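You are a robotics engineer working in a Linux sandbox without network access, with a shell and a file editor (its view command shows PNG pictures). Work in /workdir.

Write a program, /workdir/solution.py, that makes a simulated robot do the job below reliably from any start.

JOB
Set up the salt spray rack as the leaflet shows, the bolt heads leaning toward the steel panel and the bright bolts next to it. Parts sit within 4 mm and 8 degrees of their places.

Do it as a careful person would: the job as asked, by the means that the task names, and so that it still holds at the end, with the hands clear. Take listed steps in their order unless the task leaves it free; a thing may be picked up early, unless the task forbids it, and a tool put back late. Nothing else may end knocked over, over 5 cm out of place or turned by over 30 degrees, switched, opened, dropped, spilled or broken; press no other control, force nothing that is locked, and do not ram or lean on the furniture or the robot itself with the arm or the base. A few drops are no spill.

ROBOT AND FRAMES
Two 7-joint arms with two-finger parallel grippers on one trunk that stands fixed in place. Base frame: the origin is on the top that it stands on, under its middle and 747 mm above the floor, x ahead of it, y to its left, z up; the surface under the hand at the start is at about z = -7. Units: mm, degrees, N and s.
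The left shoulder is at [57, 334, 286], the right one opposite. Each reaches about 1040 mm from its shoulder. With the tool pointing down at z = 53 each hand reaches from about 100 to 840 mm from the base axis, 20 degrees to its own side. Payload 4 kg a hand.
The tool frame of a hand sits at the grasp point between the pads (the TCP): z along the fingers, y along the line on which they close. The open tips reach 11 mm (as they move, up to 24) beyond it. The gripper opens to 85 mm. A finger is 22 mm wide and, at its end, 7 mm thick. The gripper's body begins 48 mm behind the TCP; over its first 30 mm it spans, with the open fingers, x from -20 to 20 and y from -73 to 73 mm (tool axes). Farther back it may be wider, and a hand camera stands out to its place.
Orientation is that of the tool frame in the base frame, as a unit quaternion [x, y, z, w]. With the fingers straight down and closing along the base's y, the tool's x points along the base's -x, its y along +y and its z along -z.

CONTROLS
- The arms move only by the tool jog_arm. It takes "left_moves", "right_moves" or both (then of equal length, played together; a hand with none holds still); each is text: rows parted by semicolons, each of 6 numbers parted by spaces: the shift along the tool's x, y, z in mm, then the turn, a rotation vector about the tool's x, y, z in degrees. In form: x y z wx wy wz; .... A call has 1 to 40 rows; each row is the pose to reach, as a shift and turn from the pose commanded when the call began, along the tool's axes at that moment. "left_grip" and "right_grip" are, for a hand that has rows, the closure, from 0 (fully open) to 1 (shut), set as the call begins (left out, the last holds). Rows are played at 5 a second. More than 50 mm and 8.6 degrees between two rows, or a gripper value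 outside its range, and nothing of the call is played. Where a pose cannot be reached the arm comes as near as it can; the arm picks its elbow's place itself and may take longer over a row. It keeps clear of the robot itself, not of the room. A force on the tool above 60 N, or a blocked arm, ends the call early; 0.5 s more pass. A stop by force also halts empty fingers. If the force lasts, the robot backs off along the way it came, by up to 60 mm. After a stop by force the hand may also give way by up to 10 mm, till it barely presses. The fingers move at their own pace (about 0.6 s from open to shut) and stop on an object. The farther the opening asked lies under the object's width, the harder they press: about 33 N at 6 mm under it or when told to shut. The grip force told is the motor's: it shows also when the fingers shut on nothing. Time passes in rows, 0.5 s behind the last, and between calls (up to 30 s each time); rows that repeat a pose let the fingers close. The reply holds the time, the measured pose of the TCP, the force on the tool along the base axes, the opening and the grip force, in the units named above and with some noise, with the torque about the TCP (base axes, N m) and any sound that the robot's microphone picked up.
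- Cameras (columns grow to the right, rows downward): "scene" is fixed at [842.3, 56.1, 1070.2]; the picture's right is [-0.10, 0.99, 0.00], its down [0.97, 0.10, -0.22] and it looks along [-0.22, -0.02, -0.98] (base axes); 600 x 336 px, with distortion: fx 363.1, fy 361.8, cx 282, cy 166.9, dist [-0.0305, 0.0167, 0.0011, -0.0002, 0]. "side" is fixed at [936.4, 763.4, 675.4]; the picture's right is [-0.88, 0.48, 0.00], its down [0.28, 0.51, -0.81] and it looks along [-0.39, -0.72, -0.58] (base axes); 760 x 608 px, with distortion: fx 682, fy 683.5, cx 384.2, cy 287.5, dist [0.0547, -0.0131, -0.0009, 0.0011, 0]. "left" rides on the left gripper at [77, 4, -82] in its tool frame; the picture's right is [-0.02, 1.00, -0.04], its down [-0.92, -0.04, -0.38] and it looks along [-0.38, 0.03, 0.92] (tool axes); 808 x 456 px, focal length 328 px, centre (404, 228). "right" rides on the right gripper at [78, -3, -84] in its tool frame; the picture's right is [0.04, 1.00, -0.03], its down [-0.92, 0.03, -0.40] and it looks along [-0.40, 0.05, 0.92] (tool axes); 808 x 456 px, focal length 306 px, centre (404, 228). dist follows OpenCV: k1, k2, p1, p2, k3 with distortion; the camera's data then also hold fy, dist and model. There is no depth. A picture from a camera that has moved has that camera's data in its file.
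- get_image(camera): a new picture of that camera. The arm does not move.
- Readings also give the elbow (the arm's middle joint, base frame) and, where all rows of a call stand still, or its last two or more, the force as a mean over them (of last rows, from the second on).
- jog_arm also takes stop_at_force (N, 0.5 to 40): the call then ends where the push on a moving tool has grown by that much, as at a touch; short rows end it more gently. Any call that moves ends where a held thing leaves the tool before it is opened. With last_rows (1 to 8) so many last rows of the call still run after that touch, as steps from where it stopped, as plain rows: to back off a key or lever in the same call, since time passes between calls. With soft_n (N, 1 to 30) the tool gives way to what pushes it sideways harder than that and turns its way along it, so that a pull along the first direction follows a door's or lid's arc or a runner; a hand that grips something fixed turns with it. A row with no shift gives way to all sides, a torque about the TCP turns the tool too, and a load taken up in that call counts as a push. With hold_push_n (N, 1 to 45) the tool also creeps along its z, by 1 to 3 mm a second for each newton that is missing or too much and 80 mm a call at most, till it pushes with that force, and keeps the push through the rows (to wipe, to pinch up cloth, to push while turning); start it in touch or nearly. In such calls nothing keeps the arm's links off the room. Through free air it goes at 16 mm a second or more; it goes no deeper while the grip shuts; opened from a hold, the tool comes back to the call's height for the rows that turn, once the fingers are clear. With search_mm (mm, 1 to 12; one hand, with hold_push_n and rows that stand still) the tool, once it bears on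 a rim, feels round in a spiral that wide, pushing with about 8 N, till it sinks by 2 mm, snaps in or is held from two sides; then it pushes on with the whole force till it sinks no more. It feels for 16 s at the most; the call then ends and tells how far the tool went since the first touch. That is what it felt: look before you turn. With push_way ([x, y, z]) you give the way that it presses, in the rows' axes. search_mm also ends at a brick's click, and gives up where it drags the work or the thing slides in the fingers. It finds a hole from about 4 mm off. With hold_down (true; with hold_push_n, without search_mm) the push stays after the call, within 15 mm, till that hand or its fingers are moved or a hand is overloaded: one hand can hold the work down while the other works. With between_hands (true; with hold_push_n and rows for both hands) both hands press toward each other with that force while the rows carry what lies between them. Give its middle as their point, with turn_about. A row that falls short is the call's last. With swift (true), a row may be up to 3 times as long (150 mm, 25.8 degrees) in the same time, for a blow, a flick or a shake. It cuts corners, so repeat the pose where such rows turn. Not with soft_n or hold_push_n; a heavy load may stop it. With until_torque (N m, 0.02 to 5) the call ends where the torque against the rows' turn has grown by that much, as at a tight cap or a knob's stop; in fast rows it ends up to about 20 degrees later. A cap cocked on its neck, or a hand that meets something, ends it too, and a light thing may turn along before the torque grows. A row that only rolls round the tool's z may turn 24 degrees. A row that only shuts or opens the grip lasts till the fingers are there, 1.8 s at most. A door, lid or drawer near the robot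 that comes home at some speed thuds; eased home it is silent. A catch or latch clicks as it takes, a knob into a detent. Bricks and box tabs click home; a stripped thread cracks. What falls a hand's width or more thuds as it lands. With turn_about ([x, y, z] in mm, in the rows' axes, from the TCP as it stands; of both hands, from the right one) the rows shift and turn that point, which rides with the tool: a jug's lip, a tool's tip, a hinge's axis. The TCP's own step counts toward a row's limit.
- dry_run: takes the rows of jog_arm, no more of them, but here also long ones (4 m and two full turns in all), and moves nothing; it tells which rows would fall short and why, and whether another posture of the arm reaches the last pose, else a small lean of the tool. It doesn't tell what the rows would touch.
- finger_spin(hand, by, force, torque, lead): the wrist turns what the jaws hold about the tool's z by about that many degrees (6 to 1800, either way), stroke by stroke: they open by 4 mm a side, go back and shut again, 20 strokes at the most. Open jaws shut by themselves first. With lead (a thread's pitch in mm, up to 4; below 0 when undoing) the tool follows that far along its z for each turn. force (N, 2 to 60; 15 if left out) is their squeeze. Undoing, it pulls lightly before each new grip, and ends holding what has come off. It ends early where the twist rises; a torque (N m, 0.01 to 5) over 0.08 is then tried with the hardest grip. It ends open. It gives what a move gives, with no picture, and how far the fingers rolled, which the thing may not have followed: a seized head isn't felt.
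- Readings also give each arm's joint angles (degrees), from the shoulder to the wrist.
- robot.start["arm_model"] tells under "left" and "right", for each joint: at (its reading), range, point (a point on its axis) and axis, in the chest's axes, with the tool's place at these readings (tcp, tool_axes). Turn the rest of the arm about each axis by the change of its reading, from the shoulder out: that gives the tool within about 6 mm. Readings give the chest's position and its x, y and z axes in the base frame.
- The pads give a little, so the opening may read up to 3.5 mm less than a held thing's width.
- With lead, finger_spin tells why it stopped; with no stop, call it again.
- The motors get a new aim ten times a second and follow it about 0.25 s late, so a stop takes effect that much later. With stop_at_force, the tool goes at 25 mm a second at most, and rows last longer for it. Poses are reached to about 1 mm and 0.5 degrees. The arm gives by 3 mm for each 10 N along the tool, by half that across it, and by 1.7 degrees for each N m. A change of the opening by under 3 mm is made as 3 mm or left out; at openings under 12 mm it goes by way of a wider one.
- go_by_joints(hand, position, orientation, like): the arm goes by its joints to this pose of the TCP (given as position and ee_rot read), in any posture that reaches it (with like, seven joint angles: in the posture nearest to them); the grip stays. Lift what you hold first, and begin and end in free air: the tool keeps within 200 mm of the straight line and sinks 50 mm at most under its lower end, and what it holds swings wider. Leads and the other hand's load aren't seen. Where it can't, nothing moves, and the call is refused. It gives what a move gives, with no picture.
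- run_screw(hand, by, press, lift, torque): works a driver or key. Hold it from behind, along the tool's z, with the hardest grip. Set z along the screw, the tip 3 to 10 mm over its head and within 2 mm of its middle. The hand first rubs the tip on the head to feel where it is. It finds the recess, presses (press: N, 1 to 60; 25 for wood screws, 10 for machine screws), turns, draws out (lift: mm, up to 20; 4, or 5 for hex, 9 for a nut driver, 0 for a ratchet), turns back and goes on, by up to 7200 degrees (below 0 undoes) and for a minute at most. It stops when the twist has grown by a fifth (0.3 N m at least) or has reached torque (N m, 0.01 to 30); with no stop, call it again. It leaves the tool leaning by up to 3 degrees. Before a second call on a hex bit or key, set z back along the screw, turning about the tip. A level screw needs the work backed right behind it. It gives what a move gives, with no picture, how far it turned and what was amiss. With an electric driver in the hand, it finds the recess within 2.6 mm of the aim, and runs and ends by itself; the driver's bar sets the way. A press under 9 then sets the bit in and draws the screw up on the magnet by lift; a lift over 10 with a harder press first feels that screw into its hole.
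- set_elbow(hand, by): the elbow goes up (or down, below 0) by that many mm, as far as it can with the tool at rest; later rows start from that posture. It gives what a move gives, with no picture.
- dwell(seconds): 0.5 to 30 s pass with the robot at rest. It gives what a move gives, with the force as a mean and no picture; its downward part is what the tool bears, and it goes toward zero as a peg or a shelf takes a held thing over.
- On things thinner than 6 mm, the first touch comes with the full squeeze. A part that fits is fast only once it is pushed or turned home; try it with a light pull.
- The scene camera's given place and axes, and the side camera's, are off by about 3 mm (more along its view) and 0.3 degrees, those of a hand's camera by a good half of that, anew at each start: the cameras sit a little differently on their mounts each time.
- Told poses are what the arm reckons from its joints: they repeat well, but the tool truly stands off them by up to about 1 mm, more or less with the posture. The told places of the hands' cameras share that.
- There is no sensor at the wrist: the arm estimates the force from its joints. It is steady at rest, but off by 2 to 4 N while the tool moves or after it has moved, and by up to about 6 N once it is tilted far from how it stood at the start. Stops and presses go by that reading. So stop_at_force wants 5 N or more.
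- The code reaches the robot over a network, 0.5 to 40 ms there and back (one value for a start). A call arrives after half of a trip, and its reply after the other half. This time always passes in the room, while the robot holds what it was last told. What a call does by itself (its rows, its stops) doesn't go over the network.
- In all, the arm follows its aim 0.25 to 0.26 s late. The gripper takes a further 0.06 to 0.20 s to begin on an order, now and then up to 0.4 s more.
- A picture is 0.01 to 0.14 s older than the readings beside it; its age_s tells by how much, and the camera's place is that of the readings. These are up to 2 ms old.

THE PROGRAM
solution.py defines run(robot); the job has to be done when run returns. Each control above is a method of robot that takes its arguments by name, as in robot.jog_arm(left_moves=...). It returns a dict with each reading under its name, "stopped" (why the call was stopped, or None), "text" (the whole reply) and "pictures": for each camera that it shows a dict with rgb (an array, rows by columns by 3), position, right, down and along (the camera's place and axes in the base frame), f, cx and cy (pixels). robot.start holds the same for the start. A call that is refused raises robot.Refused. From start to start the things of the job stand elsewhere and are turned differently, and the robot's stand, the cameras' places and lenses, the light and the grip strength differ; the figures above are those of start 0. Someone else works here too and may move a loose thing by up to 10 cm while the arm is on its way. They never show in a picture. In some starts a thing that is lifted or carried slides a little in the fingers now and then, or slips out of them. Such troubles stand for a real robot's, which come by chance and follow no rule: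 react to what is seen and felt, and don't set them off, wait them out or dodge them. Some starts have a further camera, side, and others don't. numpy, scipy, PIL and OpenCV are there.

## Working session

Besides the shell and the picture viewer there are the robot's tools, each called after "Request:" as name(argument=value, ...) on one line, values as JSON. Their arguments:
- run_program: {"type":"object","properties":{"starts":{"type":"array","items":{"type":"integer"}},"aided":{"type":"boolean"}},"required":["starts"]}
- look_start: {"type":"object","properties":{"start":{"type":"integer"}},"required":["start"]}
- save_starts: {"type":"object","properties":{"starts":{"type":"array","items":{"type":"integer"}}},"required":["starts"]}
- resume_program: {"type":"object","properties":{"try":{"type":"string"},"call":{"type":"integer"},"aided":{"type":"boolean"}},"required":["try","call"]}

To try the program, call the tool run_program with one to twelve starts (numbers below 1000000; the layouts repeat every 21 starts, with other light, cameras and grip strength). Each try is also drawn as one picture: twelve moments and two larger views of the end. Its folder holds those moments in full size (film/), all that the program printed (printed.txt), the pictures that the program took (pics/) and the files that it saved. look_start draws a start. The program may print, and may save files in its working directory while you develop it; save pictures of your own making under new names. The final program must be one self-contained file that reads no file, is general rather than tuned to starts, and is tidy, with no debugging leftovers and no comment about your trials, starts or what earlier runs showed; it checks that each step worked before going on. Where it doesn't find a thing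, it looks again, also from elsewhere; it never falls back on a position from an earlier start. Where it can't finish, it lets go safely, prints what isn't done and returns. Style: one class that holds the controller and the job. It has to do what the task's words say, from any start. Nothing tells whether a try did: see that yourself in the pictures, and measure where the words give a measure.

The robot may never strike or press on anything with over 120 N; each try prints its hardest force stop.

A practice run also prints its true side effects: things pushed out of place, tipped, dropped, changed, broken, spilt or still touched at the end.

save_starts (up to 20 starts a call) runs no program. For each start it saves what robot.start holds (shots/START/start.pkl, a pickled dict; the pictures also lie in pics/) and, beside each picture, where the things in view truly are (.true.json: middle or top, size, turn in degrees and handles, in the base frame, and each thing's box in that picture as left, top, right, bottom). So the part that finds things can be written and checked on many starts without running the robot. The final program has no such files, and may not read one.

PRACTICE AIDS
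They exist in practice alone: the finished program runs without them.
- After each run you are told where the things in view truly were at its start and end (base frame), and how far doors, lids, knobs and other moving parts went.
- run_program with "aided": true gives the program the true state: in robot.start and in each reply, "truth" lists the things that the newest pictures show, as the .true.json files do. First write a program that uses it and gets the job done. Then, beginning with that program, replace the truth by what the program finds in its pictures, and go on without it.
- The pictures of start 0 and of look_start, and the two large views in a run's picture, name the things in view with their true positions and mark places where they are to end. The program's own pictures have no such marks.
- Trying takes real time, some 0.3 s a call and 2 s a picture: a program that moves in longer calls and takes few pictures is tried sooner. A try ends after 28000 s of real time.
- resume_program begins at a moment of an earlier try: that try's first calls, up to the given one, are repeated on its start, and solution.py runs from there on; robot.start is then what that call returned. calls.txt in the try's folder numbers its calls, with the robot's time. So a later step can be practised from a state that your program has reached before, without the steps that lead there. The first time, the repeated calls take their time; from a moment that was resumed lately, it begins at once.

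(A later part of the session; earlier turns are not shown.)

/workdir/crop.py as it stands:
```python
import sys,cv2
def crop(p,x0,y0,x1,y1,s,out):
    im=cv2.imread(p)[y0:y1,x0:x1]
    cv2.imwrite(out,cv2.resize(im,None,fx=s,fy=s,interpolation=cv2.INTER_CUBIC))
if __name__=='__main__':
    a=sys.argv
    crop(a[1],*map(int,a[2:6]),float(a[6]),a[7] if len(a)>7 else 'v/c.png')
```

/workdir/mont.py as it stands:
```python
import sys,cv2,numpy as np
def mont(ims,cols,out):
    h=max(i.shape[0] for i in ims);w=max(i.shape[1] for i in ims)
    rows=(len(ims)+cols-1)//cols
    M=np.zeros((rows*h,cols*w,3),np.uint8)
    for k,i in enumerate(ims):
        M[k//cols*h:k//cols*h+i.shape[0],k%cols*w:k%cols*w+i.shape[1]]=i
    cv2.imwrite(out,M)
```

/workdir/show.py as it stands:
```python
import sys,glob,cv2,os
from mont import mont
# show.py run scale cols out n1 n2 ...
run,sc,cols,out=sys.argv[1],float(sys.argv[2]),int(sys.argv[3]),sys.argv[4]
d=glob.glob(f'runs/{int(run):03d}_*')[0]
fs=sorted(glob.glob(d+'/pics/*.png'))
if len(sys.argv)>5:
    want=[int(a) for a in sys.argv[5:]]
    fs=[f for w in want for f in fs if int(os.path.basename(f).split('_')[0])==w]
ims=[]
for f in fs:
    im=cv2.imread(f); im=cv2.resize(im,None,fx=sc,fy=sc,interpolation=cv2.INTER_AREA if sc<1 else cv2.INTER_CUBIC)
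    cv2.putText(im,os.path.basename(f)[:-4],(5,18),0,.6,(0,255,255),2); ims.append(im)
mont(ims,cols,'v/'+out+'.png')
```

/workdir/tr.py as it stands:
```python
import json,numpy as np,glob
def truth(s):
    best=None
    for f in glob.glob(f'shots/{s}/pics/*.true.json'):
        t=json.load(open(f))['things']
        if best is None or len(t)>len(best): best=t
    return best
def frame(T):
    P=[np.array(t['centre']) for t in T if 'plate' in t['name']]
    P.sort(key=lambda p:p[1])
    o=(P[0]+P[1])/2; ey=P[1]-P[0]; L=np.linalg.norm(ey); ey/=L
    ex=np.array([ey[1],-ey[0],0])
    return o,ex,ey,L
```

View /workdir/v/a.png

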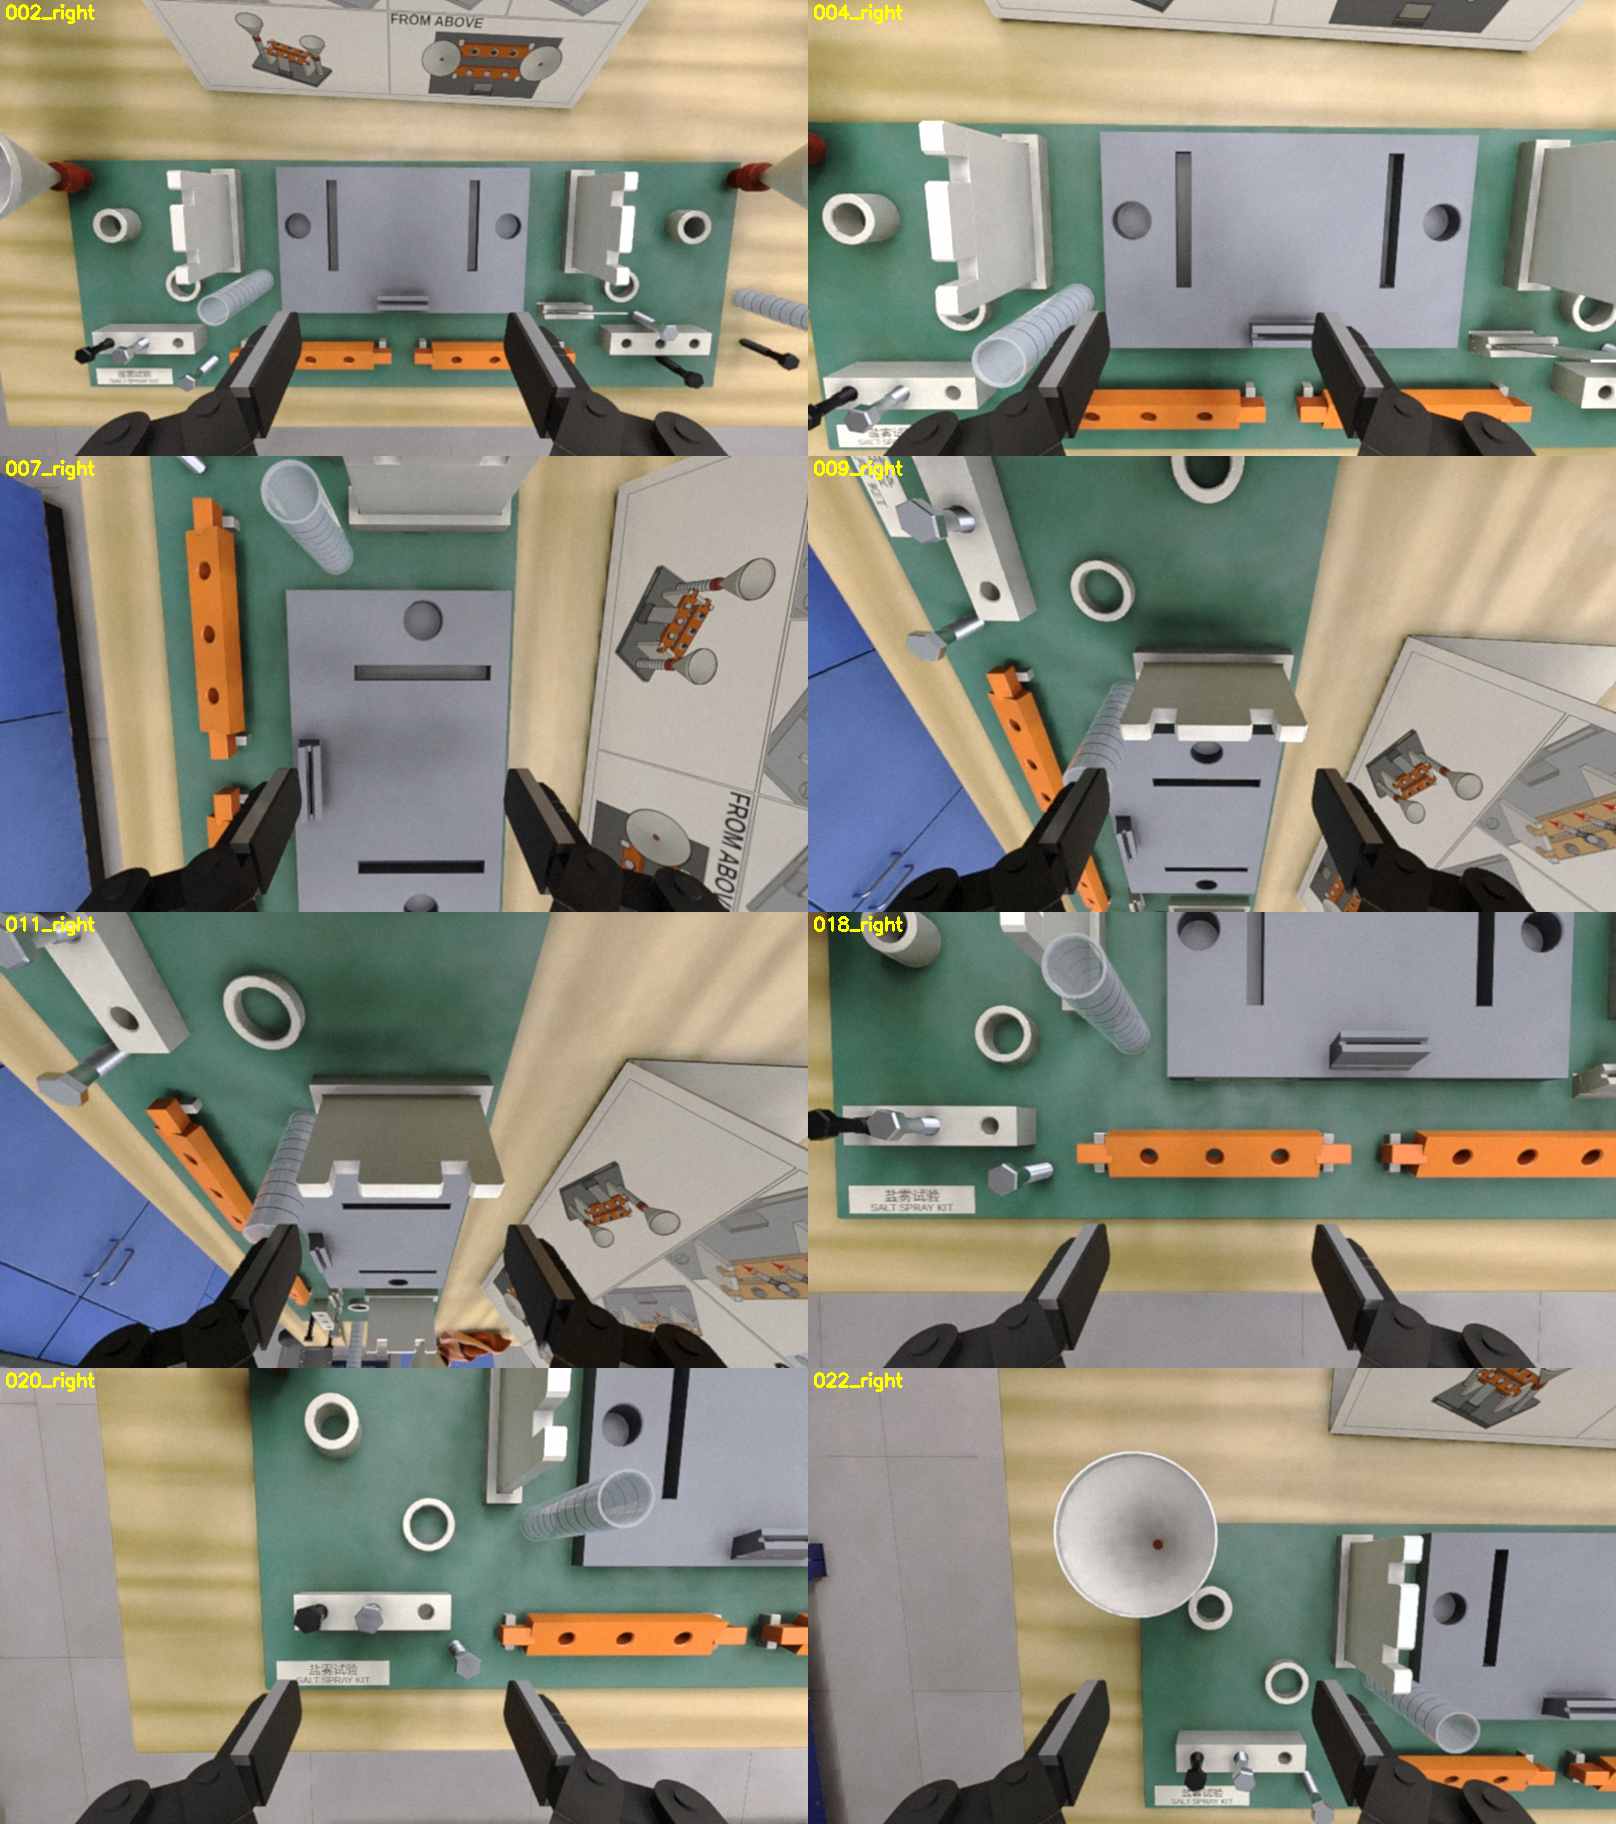

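```bash
cd /workdir; python3 show.py 3 1 2 a 25 37 43 45 52 54
```

```text
(no output)
```

View /workdir/v/a.png

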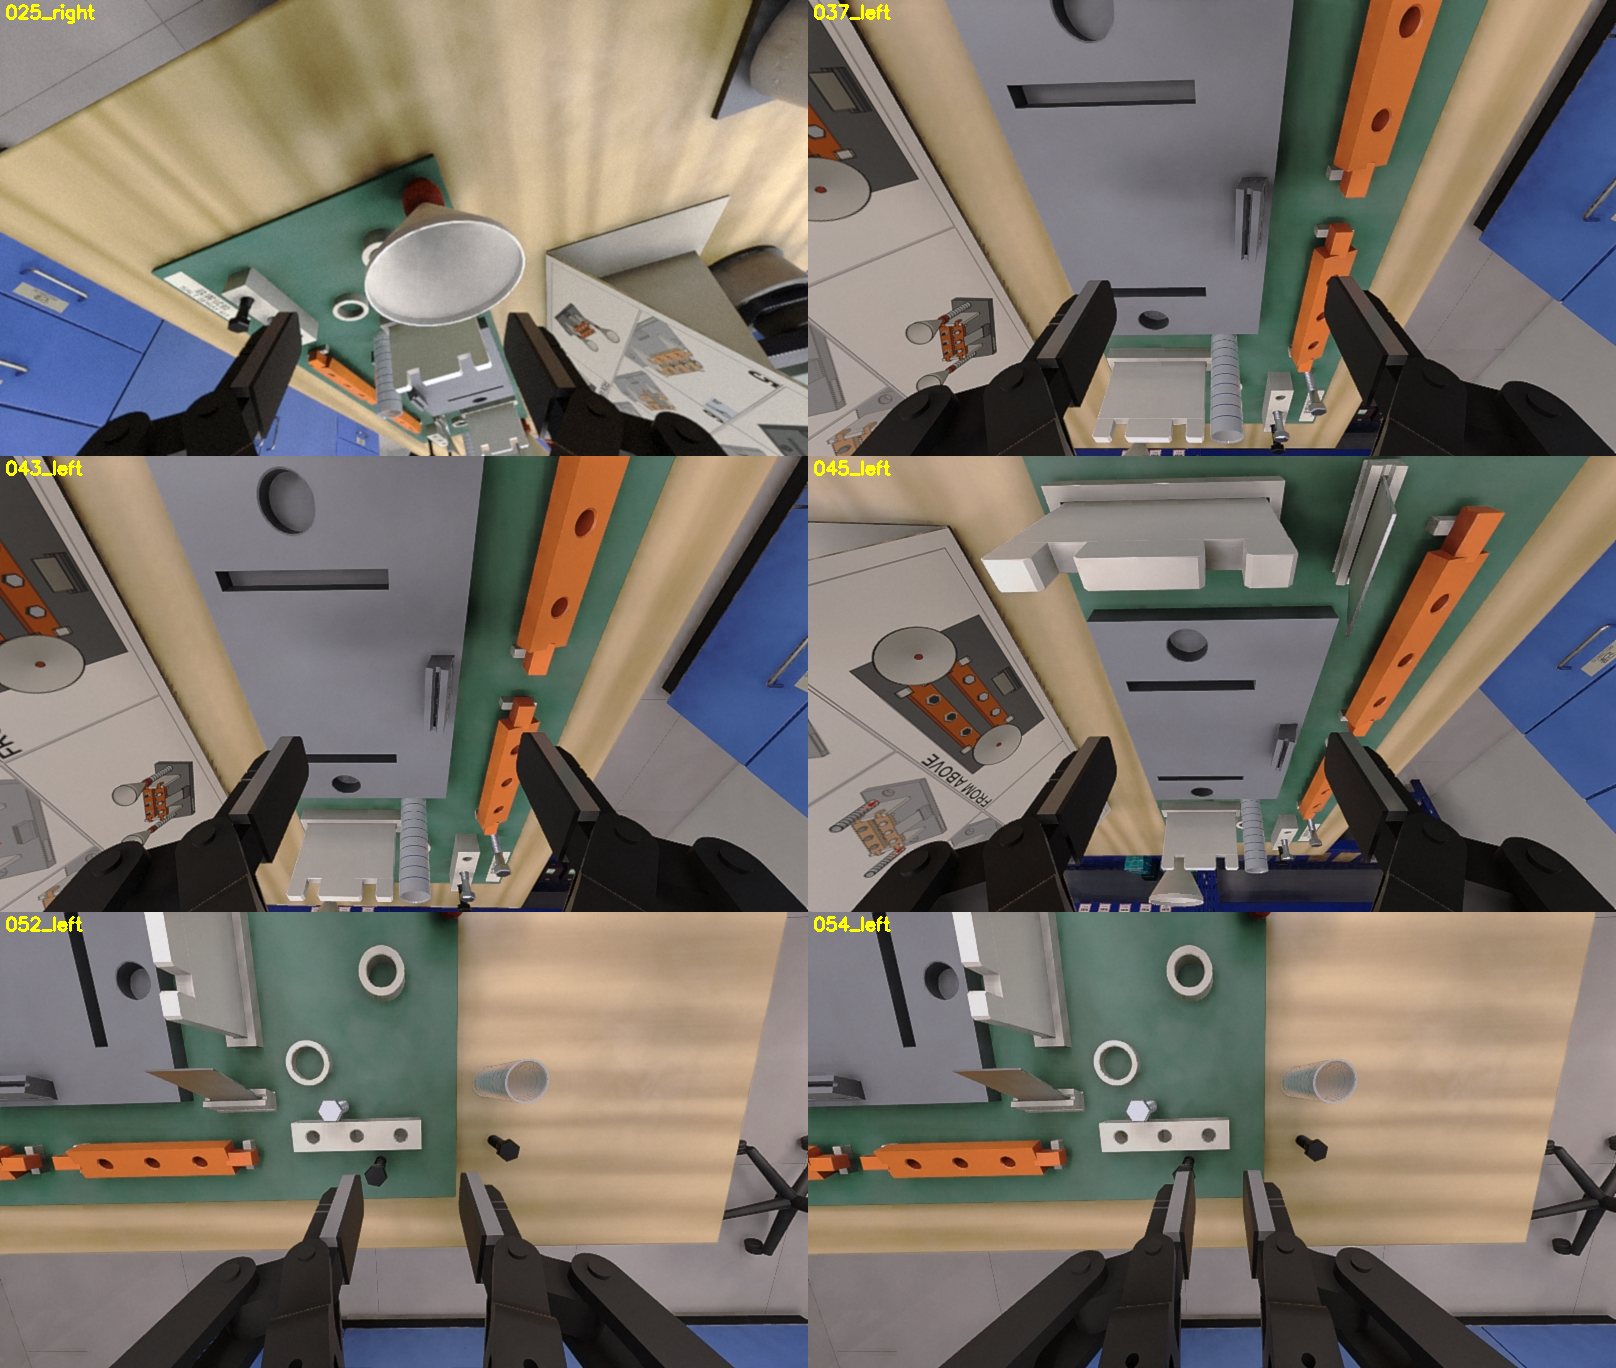

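```bash
cd /workdir
python3 - <<'E'
import cv2,json,numpy as np
from mont import mont
def cam(n):
    import glob
    f=glob.glob(f'runs/003_start1/pics/{n:03d}_*.png')[0]
    j=json.load(open(f[:-3]+'json'));return cv2.imread(f),j
s=405.2/430;a=np.radians(1.7);o=np.array([399,52.5,1.6])
ex=np.array([np.cos(a),np.sin(a),0]);ey=np.array([-ex[1],ex[0],0])
def rect(n,z,u0,u1,v0,v1,k):
    im,j=cam(n)
    U,V=np.meshgrid(np.arange(u0,u1,1/k),np.arange(v0,v1,1/k),indexing='ij')
    P=o+s*(U[...,None]*ex+V[...,None]*ey+np.array([0,0,z]))-j['position']
    d=P@j['along'];x=P@j['right']/d*j['f']+j['cx']-.5;y=P@j['down']/d*j['f']+j['cy']-.5
    out=cv2.remap(im,x.astype('f4'),y.astype('f4'),cv2.INTER_CUBIC)
    for u in range(-200,300,20):
        for v in range(-500,500,20):
            if u0<=u<u1 and v0<=v<v1: cv2.circle(out,(int((v-v0)*k),int((u-u0)*k)),2 if u%100==0 and v%100==0 else 1,(0,0,255),-1)
    return out
mont([rect(4,16,-70,130,-160,160,4),rect(32,16,-70,130,-160,160,4)],1,'v/a.png')
E
python3 crop.py runs/003_start1/pics/045_left.png 160 0 720 200 3 v/b.png
```

```text
(no output)
```

View /workdir/v/a.png

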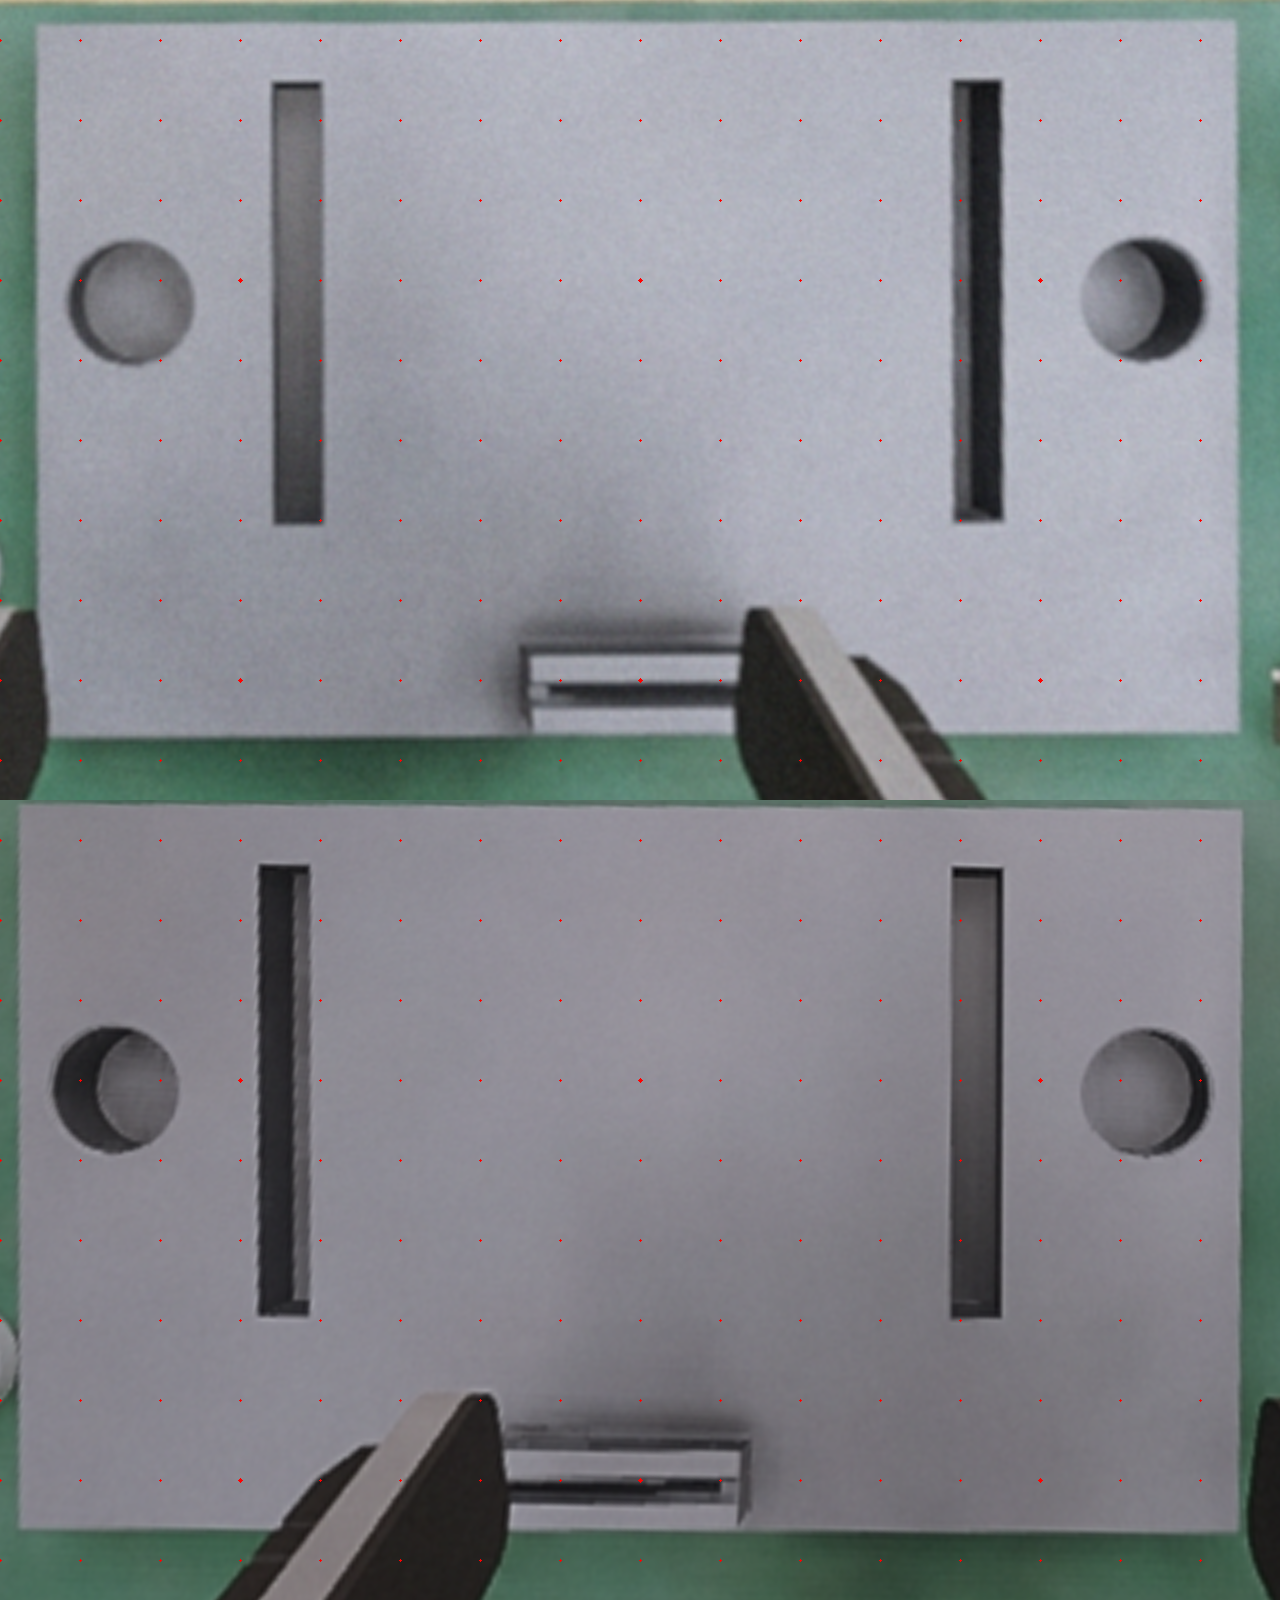

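View /workdir/v/b.png

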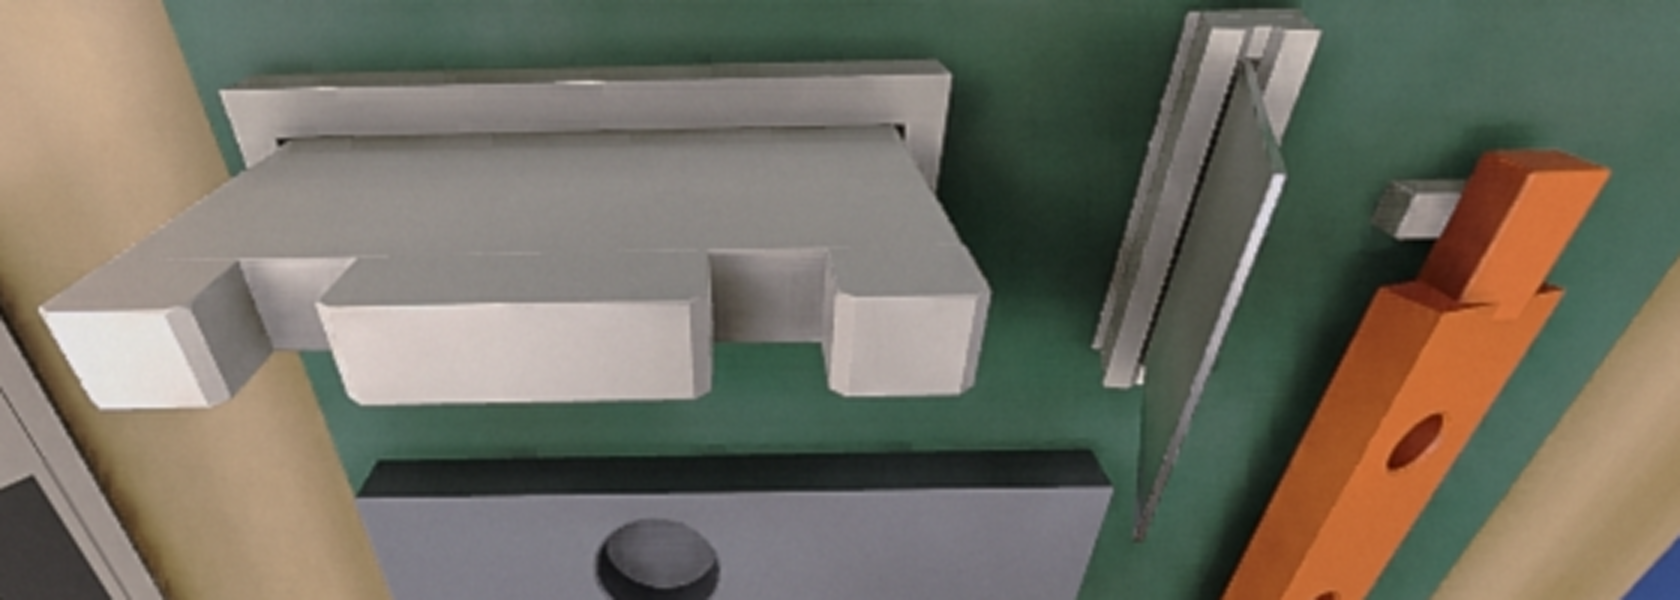

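```bash
cd /workdir; mkdir -p src; cat > src/a_geo.py <<'E'
"""Builds the salt spray rack with two arms, guided by the hand cameras and by touch."""
from itertools import product
from types import SimpleNamespace as Record

import cv2
import numpy as np
from scipy.spatial import ConvexHull
from scipy.spatial.transform import Rotation

HANDS = ("left", "right")
SIDE = {"left": 1.0, "right": -1.0}
OTHER = {"left": "right", "right": "left"}
X, Y, Z = np.eye(3)


# ---------------------------------------------------------------- poses (4 x 4, mm, degrees)

def shift(x=0.0, y=0.0, z=0.0):
    pose = np.eye(4)
    pose[:3, 3] = x, y, z
    return pose


def turn(x=0.0, y=0.0, z=0.0):
    """Pose that turns by a rotation vector."""
    pose = np.eye(4)
    pose[:3, :3] = cv2.Rodrigues(np.radians(np.array([x, y, z], float)))[0]
    return pose


def inverse(pose):
    back = np.eye(4)
    back[:3, :3] = pose[:3, :3].T
    back[:3, 3] = -pose[:3, 3] @ pose[:3, :3]
    return back


def to_pose(step):
    return shift(*step[:3]) @ turn(*step[3:])


def to_step(pose):
    return np.r_[pose[:3, 3], Rotation.from_matrix(pose[:3, :3]).as_rotvec(degrees=True)]


def apply(pose, points):
    return np.asarray(points, float) @ pose[:3, :3].T + pose[:3, 3]


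def length(vectors):
    return np.linalg.norm(vectors, axis=-1)


def unit(vectors):
    return vectors / np.maximum(length(vectors), 1e-9)[..., None]


def angle(a, b):
    return np.degrees(np.arccos(np.clip(np.sum(unit(a) * unit(b), axis=-1), -1, 1)))


def swing(a, b):
    """Shortest turn, as a rotation vector, that takes direction a to direction b."""
    return unit(np.cross(a, b)) * angle(a, b)


def placed(pose, position):
    moved = pose.copy()
    moved[:3, 3] = position
    return moved


FINGERS_DOWN = turn(y=180)


def lean_and_yaw(tool):
    lean = swing(-Z, tool[:3, 2])
    upright = turn(*-lean) @ tool
    return lean, np.degrees(np.arctan2(-upright[0, 1], upright[1, 1]))


def tool_pose(position, lean, yaw):
    return placed(turn(*lean) @ turn(z=yaw) @ FINGERS_DOWN, position)

E
cat src/a_geo.py - > solution.py <<'E'
import time,pickle
def posture(h,T,sw=25):
    S=np.array([57,334*SIDE[h],286.]);z=T[:3,2];W=T[:3,3]-309.5*z
    d=length(W-S);n=(W-S)/d;L1,L2=421,314.5
    dd=min(d,L1+L2-.1);a=(L1*L1-L2*L2+dd*dd)/(2*dd);r=np.sqrt(L1*L1-a*a)
    out=unit(np.cross(Z,n));up=np.cross(n,out)
    E=S+a*n+r*(np.cos(np.radians(sw))*up+SIDE[h]*np.sin(np.radians(sw))*out)
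    f=unit(W-E);a6=unit(np.cross(f,z));y=-T[:3,1]
    return d,angle(f,z),SIDE[h]*np.degrees(np.arctan2(np.cross(a6,y)@z,a6@y))
class A:
    def __init__(s,r): s.r=r; s.st=r.start; s.log=[]
    def pose(s,h):
        T=shift(*s.st[h+'_position']);T[:3,:3]=Rotation.from_quat(s.st[h+'_ee_rot']).as_matrix();return T
    def play(s,h,Ts,grip=None,**k):
        for i in range(0,len(Ts),20):
            I=inverse(s.pose(h))
            k[h+'_moves']=';'.join(' '.join('%.3f'%v for v in to_step(I@T)) for T in Ts[i:i+20])
            if grip is not None:k[h+'_grip']=grip
            s.st=s.r.jog_arm(**k)
        E=to_step(inverse(s.pose(h))@Ts[-1])
        print(h,len(Ts),s.st['stopped'],E.round(2),s.st[h+'_joint angles'],np.round(posture(h,Ts[-1])),s.st[h+'_ft_force'],s.st[h+'_grip_width'])
    def go(s,h,T,grip=None,over=None,**k):
        P=s.pose(h);l0,y0=lean_and_yaw(P);l1,y1=lean_and_yaw(T)
        want=-SIDE[h]*(posture(h,T)[2]-s.st[h+'_joint angles'][6])
        dy=y1-y0;dy+=360*np.round(((want if over else 0)-dy)/360)
        Ts=[]
        def seg(p0,p1,f0,f1):
            n=int(max(length(p1-p0)/45,(f1-f0)*(abs(dy)+length(l1-l0))/8.2))+1
            for i in range(1,n+1):
                f=f0+(f1-f0)*i/n
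                Ts.append(tool_pose(p0+(p1-p0)*i/n,l0+(l1-l0)*f,y0+dy*f))
        p0,p1=P[:3,3],T[:3,3]
        if over:
            q0=np.r_[p0[:2],max(over,p0[2])];q1=np.r_[p1[:2],max(over,p1[2])]
            seg(p0,q0,0,0);seg(q0,q1,0,1);seg(q1,p1,1,1)
        else: seg(p0,p1,0,1)
        s.play(h,Ts,grip,**k)
    def pic(s,h):
        o=s.r.get_image(camera=h)
        s.log.append(dict(hand=h,pic=o['pictures'][h],tool=s.pose(h),width=s.st[h+'_grip_width'],q=s.st[h+'_joint angles'],truth=o.get('truth')))
def run(robot):
    np.set_printoptions(suppress=True)
    a=A(robot)
    P=sorted([np.array(t['centre']) for t in robot.start['truth'] if 'plate' in t['name']],key=lambda p:p[1])
    o=(P[0]+P[1])/2;o[2]-=45; e=P[1]-P[0]; yaw=np.degrees(np.arctan2(-e[0],e[1]))
    M=shift(*o)@turn(z=yaw)
    def view(h,target,dist,yw,pitch,roll=0):
        R=M@turn(z=yw)@FINGERS_DOWN@turn(x=roll)@turn(y=pitch)
        cam=np.array([77,0,-83.]); al=np.array([-.2,0,.98])
        T=placed(R,apply(M,target)-R[:3,:3]@(cam+dist*al))
        d,j6,j7=posture(h,T)
        if d>728 or j6>115 or abs(j7)>174: print('skip',target,yw,pitch,d,j6,j7);return
        a.go(h,T,over=200); a.go(h,T); a.pic(h)
    for h in ('right','left'):
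        g=SIDE[h]
        a.go(OTHER[h],tool_pose([330,-g*450,300],np.zeros(3),g*-60),over=300)
        for yw,pitch,roll,d in [(0,15,0,330),(0,-15,0,260),(0,10,0,210),(-40,0,0,250),(90,10,0,230),(90,-15,0,260),(90,0,25*g,260),(180,15,0,240),(180,40,0,240),(270,0,0,250)]:
            view(h,[20,30*g,20],d,yw*g,pitch,roll)
        view(h,[160,110*g,20],190,0,0)
        view(h,[160,180*g,20],200,90*g,45)
        view(h,[160,30*g,20],170,90*g,45)
        view(h,[95,0,30],170,90*g,45)
        view(h,[95,0,30],180,0,0)
        view(h,[0,200*g,60],200,110*g,50)
        view(h,[95,200*g,50],200,110*g,50)
        view(h,[130,330*g,30],220,110*g,30)
        view(h,[130,330*g,30],220,40*g,0)
        view(h,[130,330*g,30],240,180*g,50)
        view(h,[-50,380*g,60],240,110*g,60)
        view(h,[-50,380*g,60],240,180*g,60)
        view(h,[-50,380*g,60],240,50*g,0)
        view(h,[-60,0,20],250,0,0)
        for w in (70,55,40,30,20,10,0):
            a.go(h,a.pose(h),grip=1-w/85); a.pic(h)
        T=a.pose(h)@shift(3,2,10)
        print('fine')
        for i in range(4): a.go(h,T,grip=0)
        for dz in (2,2,5,10,20):
            T=T@shift(z=dz); a.go(h,T,stop_at_force=6)
        for dx in (.2,.2,-.4,1):
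            T=T@shift(x=dx); a.go(h,T)
    pickle.dump(a.log,open('log.pkl','wb'))
E
```

```text
(no output)
```

Request:
run_program(starts=[1,8], aided=true)

```text
start 1: the program crashed; ended at 90 s after 67 calls; force stops 0; side effects: none; picture: runs/004_start1/film.png
truly, at the start (base frame, mm): notched side plate middle [405.0, -150.0, 46.0], turned 92.0 degrees; sloping specimen bar middle [562.0, -51.0, 18.0], turned 92.0 degrees; bright specimen bolt middle [506.0, 343.0, 27.0], turned 62.0 degrees; bright specimen bolt middle [549.0, -245.0, 29.0], turned 49.0 degrees; bright specimen bolt middle [580.0, -177.0, 27.0], turned 28.0 degrees; fog measuring tube middle [477.0, -116.0, 49.0], turned 13.0 degrees; fog funnel middle [360.0, -322.0, 52.0], turned -127.0 degrees; notched side plate middle [393.0, 255.0, 46.0], turned 92.0 degrees; sloping specimen bar middle [556.0, 166.0, 18.0], turned 92.0 degrees; black specimen bolt middle [560.0, 378.0, 27.0], turned 169.0 degrees; black specimen bolt middle [550.0, -285.0, 29.0], turned -162.0 degrees; black specimen bolt middle [539.0, 490.0, 19.0], turned 142.0 degrees; fog measuring tube middle [483.0, 481.0, 41.0], turned 42.0 degrees; fog funnel middle [336.0, 441.0, 52.0], turned -153.0 degrees; steel reference panel middle [488.0, 249.0, 43.0], turned 92.0 degrees; spray rack base middle [421.0, 53.0, 21.0], turned 92.0 degrees
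truly, at the end (base frame, mm): notched side plate middle [405.0, -150.0, 46.0], turned 92.0 degrees; sloping specimen bar middle [562.0, -51.0, 18.0], turned 92.0 degrees; bright specimen bolt middle [506.0, 343.0, 27.0], turned 62.0 degrees; bright specimen bolt middle [549.0, -245.0, 29.0], turned 49.0 degrees; bright specimen bolt middle [580.0, -177.0, 27.0], turned 28.0 degrees; fog measuring tube middle [477.0, -117.0, 49.0], turned 13.0 degrees; fog funnel middle [360.0, -322.0, 52.0], turned -127.0 degrees; notched side plate middle [393.0, 255.0, 46.0], turned 92.0 degrees; sloping specimen bar middle [556.0, 166.0, 18.0], turned 92.0 degrees; black specimen bolt middle [560.0, 378.0, 27.0], turned 169.0 degrees; black specimen bolt middle [550.0, -285.0, 29.0], turned -162.0 degrees; black specimen bolt middle [539.0, 490.0, 19.0], turned 142.0 degrees; fog measuring tube middle [483.0, 481.0, 41.0], turned 42.0 degrees; fog funnel middle [336.0, 441.0, 52.0], turned -153.0 degrees; steel reference panel middle [488.0, 249.0, 43.0], turned 92.0 degrees; orange cloth middle [222.0, 617.0, 12.0], its own corners [[130.0, 534.0, 15.0], [173.0, 626.0, -3.0], [313.0, 652.0, -5.0], [193.0, 575.0, 36.0]], 23% lying open
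[-0.74  0.01 -0.5   0.11  0.    0.02] [26.9, 53.2, -27.8, 62.2, 23.5, 69.6, 128.6] [635.  71. 127.] [-0.2, 0.1, 0.4] 85.2
right 25 None [ 0.58 -0.32  0.23  0.07  0.24  0.31] [-62.8, 47.6, -43.0, 137.5, -54.9, 22.9, 154.2] [279.  27. 161.] [0.8, -2.0, 1.3] 85.2
right 1 None [ 0.03 -0.1  -0.58 -0.05 -0.18  0.22] [-63.0, 48.1, -43.1, 137.5, -54.9, 22.9, 154.4] [279.  27. 161.] [0.7, -2.3, 1.0] 85.2
right 9 None [ 0.27 -0.05  0.49 -0.3  -0.39 -0.28] [-51.5, 50.9, -39.6, 122.2, -48.7, 27.8, 140.2] [362.  30. 146.] [1.3, -3.0, 2.6] 85.2
right 1 None [ 0.36 -0.02  0.29  0.31  0.37  0.24] [-51.4, 50.5, -40.0, 122.7, -49.0, 26.6, 140.5] [362.  30. 146.] [1.2, -2.9, 1.7] 85.2
right 8 None [-0.2  -0.46  0.08 -0.25 -0.1  -0.14] [-41.3, 36.9, -25.0, 104.5, -22.0, 45.0, 108.4] [454.  42.  95.] [1.2, -2.0, 1.3] 85.2
right 1 None [-0.17 -0.05  0.09 -0.21  0.08 -0.2 ] [-41.2, 36.7, -25.0, 104.6, -21.9, 44.9, 108.3] [454.  42.  95.] [1.4, -2.2, 1.2] 85.2
right 16 None [-0.87 -0.28  0.11  0.15  0.43  0.02] [-11.4, 36.6, -25.8, 86.7, 17.7, 60.3, 123.1] [542.  64. 116.] [0.2, 0.7, 1.0] 85.2
right 1 None [-0.08  0.24 -0.2  -0.11  0.04  0.02] [-11.5, 37.0, -25.8, 86.0, 17.6, 61.1, 123.4] [542.  64. 116.] [0.1, 0.0, 0.1] 85.2
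skip [130, -330.0, 30] -180.0 50 121.78764042187146 100.5683549682194 176.21338558664394
right 19 None [-0.27  0.63 -0.84 -0.08  0.04 -0.25] [-82.0, 52.2, -22.7, 110.1, -24.5, 67.5, 151.2] [426.  64. 145.] [1.7, -3.0, 0.8] 85.2
right 1 None [ 0.07  0.54  0.75  0.21 -0.    0.21] [-82.3, 52.2, -22.8, 110.0, -24.5, 67.5, 151.7] [426.  64. 145.] [1.5, -3.1, 0.8] 85.2
Traceback (most recent call last):
  File "solution.py", line 154, in run
    view(h,[-50,380*g,60],240,180*g,60)
    ~~~~^^^^^^^^^^^^^^^^^^^^^^^^^^^^^^^
  File "solution.py", line 137, in view
    a.go(h,T,over=200); a.go(h,T); a.pic(h)
    ~~~~^^^^^^^^^^^^^^
  File "solution.py", line 121, in go
    s.play(h,Ts,grip,**k)
    ~~~~~~^^^^^^^^^^^^^^^
  File "solution.py", line 103, in play
    s.st=s.r.jog_arm(**k)
         ~~~~~~~~~~~^^^^^
Refused: row 1 steps farther than a row can; nothing moved

start 8: the program crashed; ended at 92 s after 65 calls; force stops 0; side effects: none; picture: runs/004_start8/film.png
truly, at the start (base frame, mm): notched side plate middle [438.0, -180.0, 54.0], turned 84.0 degrees; sloping specimen bar middle [617.0, -98.0, 24.0], turned 84.0 degrees; bright specimen bolt middle [678.0, 296.0, 34.0], turned 129.0 degrees; bright specimen bolt middle [577.0, -299.0, 37.0], turned -77.0 degrees; bright specimen bolt middle [629.0, -212.0, 34.0], turned -152.0 degrees; fog measuring tube middle [529.0, -204.0, 57.0], turned 36.0 degrees; fog funnel middle [453.0, -346.0, 60.0], turned 97.0 degrees; notched side plate middle [482.0, 247.0, 54.0], turned 84.0 degrees; sloping specimen bar middle [641.0, 131.0, 24.0], turned 84.0 degrees; black specimen bolt middle [534.0, -330.0, 34.0], turned -80.0 degrees; black specimen bolt middle [713.0, 326.0, 34.0], turned -18.0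 degrees; black specimen bolt middle [680.0, 379.0, 34.0], turned 142.0 degrees; fog measuring tube middle [644.0, 491.0, 49.0], turned -60.0 degrees; fog funnel middle [462.0, 421.0, 60.0], turned -114.0 degrees; steel reference panel middle [581.0, 227.0, 52.0], turned 84.0 degrees; spray rack base middle [484.0, 31.0, 28.0], turned 84.0 degrees
truly, at the end (base frame, mm): notched side plate middle [438.0, -180.0, 54.0], turned 84.0 degrees; sloping specimen bar middle [617.0, -98.0, 24.0], turned 84.0 degrees; bright specimen bolt middle [678.0, 296.0, 34.0], turned 129.0 degrees; bright specimen bolt middle [577.0, -299.0, 37.0], turned -77.0 degrees; bright specimen bolt middle [629.0, -212.0, 34.0], turned -152.0 degrees; fog measuring tube middle [529.0, -204.0, 57.0], turned 36.0 degrees; fog funnel middle [453.0, -347.0, 60.0], turned 97.0 degrees; notched side plate middle [482.0, 247.0, 54.0], turned 84.0 degrees; sloping specimen bar middle [641.0, 131.0, 24.0], turned 84.0 degrees; black specimen bolt middle [534.0, -330.0, 34.0], turned -80.0 degrees; black specimen bolt middle [713.0, 326.0, 34.0], turned -18.0 degrees; black specimen bolt middle [680.0, 379.0, 34.0], turned 142.0 degrees; fog measuring tube middle [644.0, 491.0, 49.0], turned -60.0 degrees; fog funnel middle [462.0, 421.0, 60.0], turned -114.0 degrees; steel reference panel middle [581.0, 227.0, 52.0], turned 84.0 degrees; orange cloth middle [362.0, 616.0, 17.0], its own corners [[260.0, 546.0, 20.0], [316.0, 631.0, 3.0], [457.0, 638.0, 0.0], [329.0, 579.0, 41.0]], 23% lying open
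532464257 85.43775979918176 -178.6392187415021
right 19 None [-0.04  0.62 -1.05  0.39 -0.38  0.11] [-83.6, 49.0, -17.3, 115.0, -31.6, 66.2, 157.0] [401.  60. 145.] [-3.2, -1.8, -1.7] 85.2
right 1 None [-0.06  0.71 -0.48 -0.01 -0.05 -0.38] [-83.3, 48.7, -17.1, 114.9, -31.4, 66.3, 156.3] [401.  60. 145.] [-3.0, -0.8, -1.9] 85.2
solution.py:89: RuntimeWarning: invalid value encountered in sqrt
  dd=min(d,L1+L2-.1);a=(L1*L1-L2*L2+dd*dd)/(2*dd);r=np.sqrt(L1*L1-a*a)
  r = _umath_linalg.det(a, signature=signature)
Traceback (most recent call last):
  File "solution.py", line 154, in run
    view(h,[-50,380*g,60],240,180*g,60)
    ~~~~^^^^^^^^^^^^^^^^^^^^^^^^^^^^^^^
  File "solution.py", line 137, in view
    a.go(h,T,over=200); a.go(h,T); a.pic(h)
    ~~~~^^^^^^^^^^^^^^
  File "solution.py", line 121, in go
    s.play(h,Ts,grip,**k)
    ~~~~~~^^^^^^^^^^^^^^^
  File "solution.py", line 101, in play
    k[h+'_moves']=';'.join(' '.join('%.3f'%v for v in to_step(I@T)) for T in Ts[i:i+20])
                  ~~~~~~~~^^^^^^^^^^^^^^^^^^^^^^^^^^^^^^^^^^^^^^^^^^^^^^^^^^^^^^^^^^^^^^
  File "solution.py", line 101, in <genexpr>
    k[h+'_moves']=';'.join(' '.join('%.3f'%v for v in to_step(I@T)) for T in Ts[i:i+20])
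                                                      ~~~~~~~^^^^^
  File "solution.py", line 43, in to_step
    return np.r_[pose[:3, 3], Rotation.from_matrix(pose[:3, :3]).as_rotvec(degrees=True)]
                              ~~~~~~~~~~~~~~~~~~~~^^^^^^^^^^^^^^
  File "scipy/spatial/transform/_rotation.pyx", line 1159, in scipy.spatial.transform._rotation.Rotation.from_matrix
numpy.linalg.LinAlgError: SVD did not converge
```

```bash
cd /workdir; python3 - <<'E'
s=open('solution.py').read()
s=s.replace("if d>728 or","if d>728 or d<300 or").replace("import time,pickle","import time,pickle,functools\nprint=functools.partial(print,file=open('dev.txt','w'),flush=True)")
s=s.replace("dd=min(d,L1+L2-.1)","dd=np.clip(d,200,L1+L2-.1)")
open('solution.py','w').write(s)
E
cp solution.py explore.py
```

```text
(no output)
```

Request:
run_program(starts=[1,8], aided=true)

```text
start 1: the program ran to its end; ended at 224 s after 190 calls; force stops 0; side effects: none; picture: runs/005_start1/film.png
truly, at the start (base frame, mm): notched side plate middle [405.0, -150.0, 46.0], turned 92.0 degrees; sloping specimen bar middle [562.0, -51.0, 18.0], turned 92.0 degrees; bright specimen bolt middle [506.0, 343.0, 27.0], turned 62.0 degrees; bright specimen bolt middle [549.0, -245.0, 29.0], turned 49.0 degrees; bright specimen bolt middle [580.0, -177.0, 27.0], turned 28.0 degrees; fog measuring tube middle [477.0, -116.0, 49.0], turned 13.0 degrees; fog funnel middle [360.0, -322.0, 52.0], turned -127.0 degrees; notched side plate middle [393.0, 255.0, 46.0], turned 92.0 degrees; sloping specimen bar middle [556.0, 166.0, 18.0], turned 92.0 degrees; black specimen bolt middle [560.0, 378.0, 27.0], turned 169.0 degrees; black specimen bolt middle [550.0, -285.0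, 29.0], turned -162.0 degrees; black specimen bolt middle [539.0, 490.0, 19.0], turned 142.0 degrees; fog measuring tube middle [483.0, 481.0, 41.0], turned 42.0 degrees; fog funnel middle [336.0, 441.0, 52.0], turned -153.0 degrees; steel reference panel middle [488.0, 249.0, 43.0], turned 92.0 degrees; spray rack base middle [421.0, 53.0, 21.0], turned 92.0 degrees
truly, at the end (base frame, mm): notched side plate middle [405.0, -150.0, 46.0], turned 92.0 degrees; sloping specimen bar middle [562.0, -51.0, 18.0], turned 92.0 degrees; bright specimen bolt middle [506.0, 343.0, 27.0], turned 62.0 degrees; bright specimen bolt middle [549.0, -245.0, 29.0], turned 49.0 degrees; bright specimen bolt middle [580.0, -177.0, 27.0], turned 28.0 degrees; fog measuring tube middle [477.0, -117.0, 49.0], turned 13.0 degrees; fog funnel middle [360.0, -322.0, 52.0], turned -127.0 degrees; notched side plate middle [393.0, 255.0, 46.0], turned 92.0 degrees; sloping specimen bar middle [556.0, 166.0, 18.0], turned 92.0 degrees; black specimen bolt middle [560.0, 378.0, 27.0], turned 169.0 degrees; black specimen bolt middle [550.0, -285.0, 29.0], turned -162.0 degrees; black specimen bolt middle [539.0, 490.0, 19.0], turned 142.0 degrees; fog measuring tube middle [483.0, 481.0, 41.0], turned 42.0 degrees; fog funnel middle [336.0, 441.0, 52.0], turned -153.0 degrees; steel reference panel middle [488.0, 249.0, 43.0], turned 92.0 degrees; spray rack base middle [421.0, 53.0, 21.0], turned 92.0 degrees

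start 8: the program ran to its end; ended at 227 s after 190 calls; force stops 0; side effects: none; picture: runs/005_start8/film.png
truly, at the start (base frame, mm): notched side plate middle [438.0, -180.0, 54.0], turned 84.0 degrees; sloping specimen bar middle [617.0, -98.0, 24.0], turned 84.0 degrees; bright specimen bolt middle [678.0, 296.0, 34.0], turned 129.0 degrees; bright specimen bolt middle [577.0, -299.0, 37.0], turned -77.0 degrees; bright specimen bolt middle [629.0, -212.0, 34.0], turned -152.0 degrees; fog measuring tube middle [529.0, -204.0, 57.0], turned 36.0 degrees; fog funnel middle [453.0, -346.0, 60.0], turned 97.0 degrees; notched side plate middle [482.0, 247.0, 54.0], turned 84.0 degrees; sloping specimen bar middle [641.0, 131.0, 24.0], turned 84.0 degrees; black specimen bolt middle [534.0, -330.0, 34.0], turned -80.0 degrees; black specimen bolt middle [713.0, 326.0, 34.0], turned -18.0 degrees; black specimen bolt middle [680.0, 379.0, 34.0], turned 142.0 degrees; fog measuring tube middle [644.0, 491.0, 49.0], turned -60.0 degrees; fog funnel middle [462.0, 421.0, 60.0], turned -114.0 degrees; steel reference panel middle [581.0, 227.0, 52.0], turned 84.0 degrees; spray rack base middle [484.0, 31.0, 28.0], turned 84.0 degrees
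truly, at the end (base frame, mm): notched side plate middle [438.0, -180.0, 54.0], turned 84.0 degrees; sloping specimen bar middle [617.0, -98.0, 24.0], turned 84.0 degrees; bright specimen bolt middle [678.0, 296.0, 34.0], turned 129.0 degrees; bright specimen bolt middle [577.0, -299.0, 37.0], turned -77.0 degrees; bright specimen bolt middle [629.0, -212.0, 34.0], turned -152.0 degrees; fog measuring tube middle [529.0, -204.0, 57.0], turned 36.0 degrees; fog funnel middle [453.0, -346.0, 60.0], turned 97.0 degrees; notched side plate middle [482.0, 247.0, 54.0], turned 84.0 degrees; sloping specimen bar middle [641.0, 131.0, 24.0], turned 84.0 degrees; black specimen bolt middle [534.0, -330.0, 34.0], turned -80.0 degrees; black specimen bolt middle [713.0, 326.0, 34.0], turned -18.0 degrees; black specimen bolt middle [680.0, 379.0, 34.0], turned 142.0 degrees; fog measuring tube middle [644.0, 491.0, 49.0], turned -60.0 degrees; fog funnel middle [462.0, 421.0, 60.0], turned -114.0 degrees; steel reference panel middle [581.0, 227.0, 52.0], turned 84.0 degrees; spray rack base middle [484.0, 31.0, 28.0], turned 84.0 degrees
```

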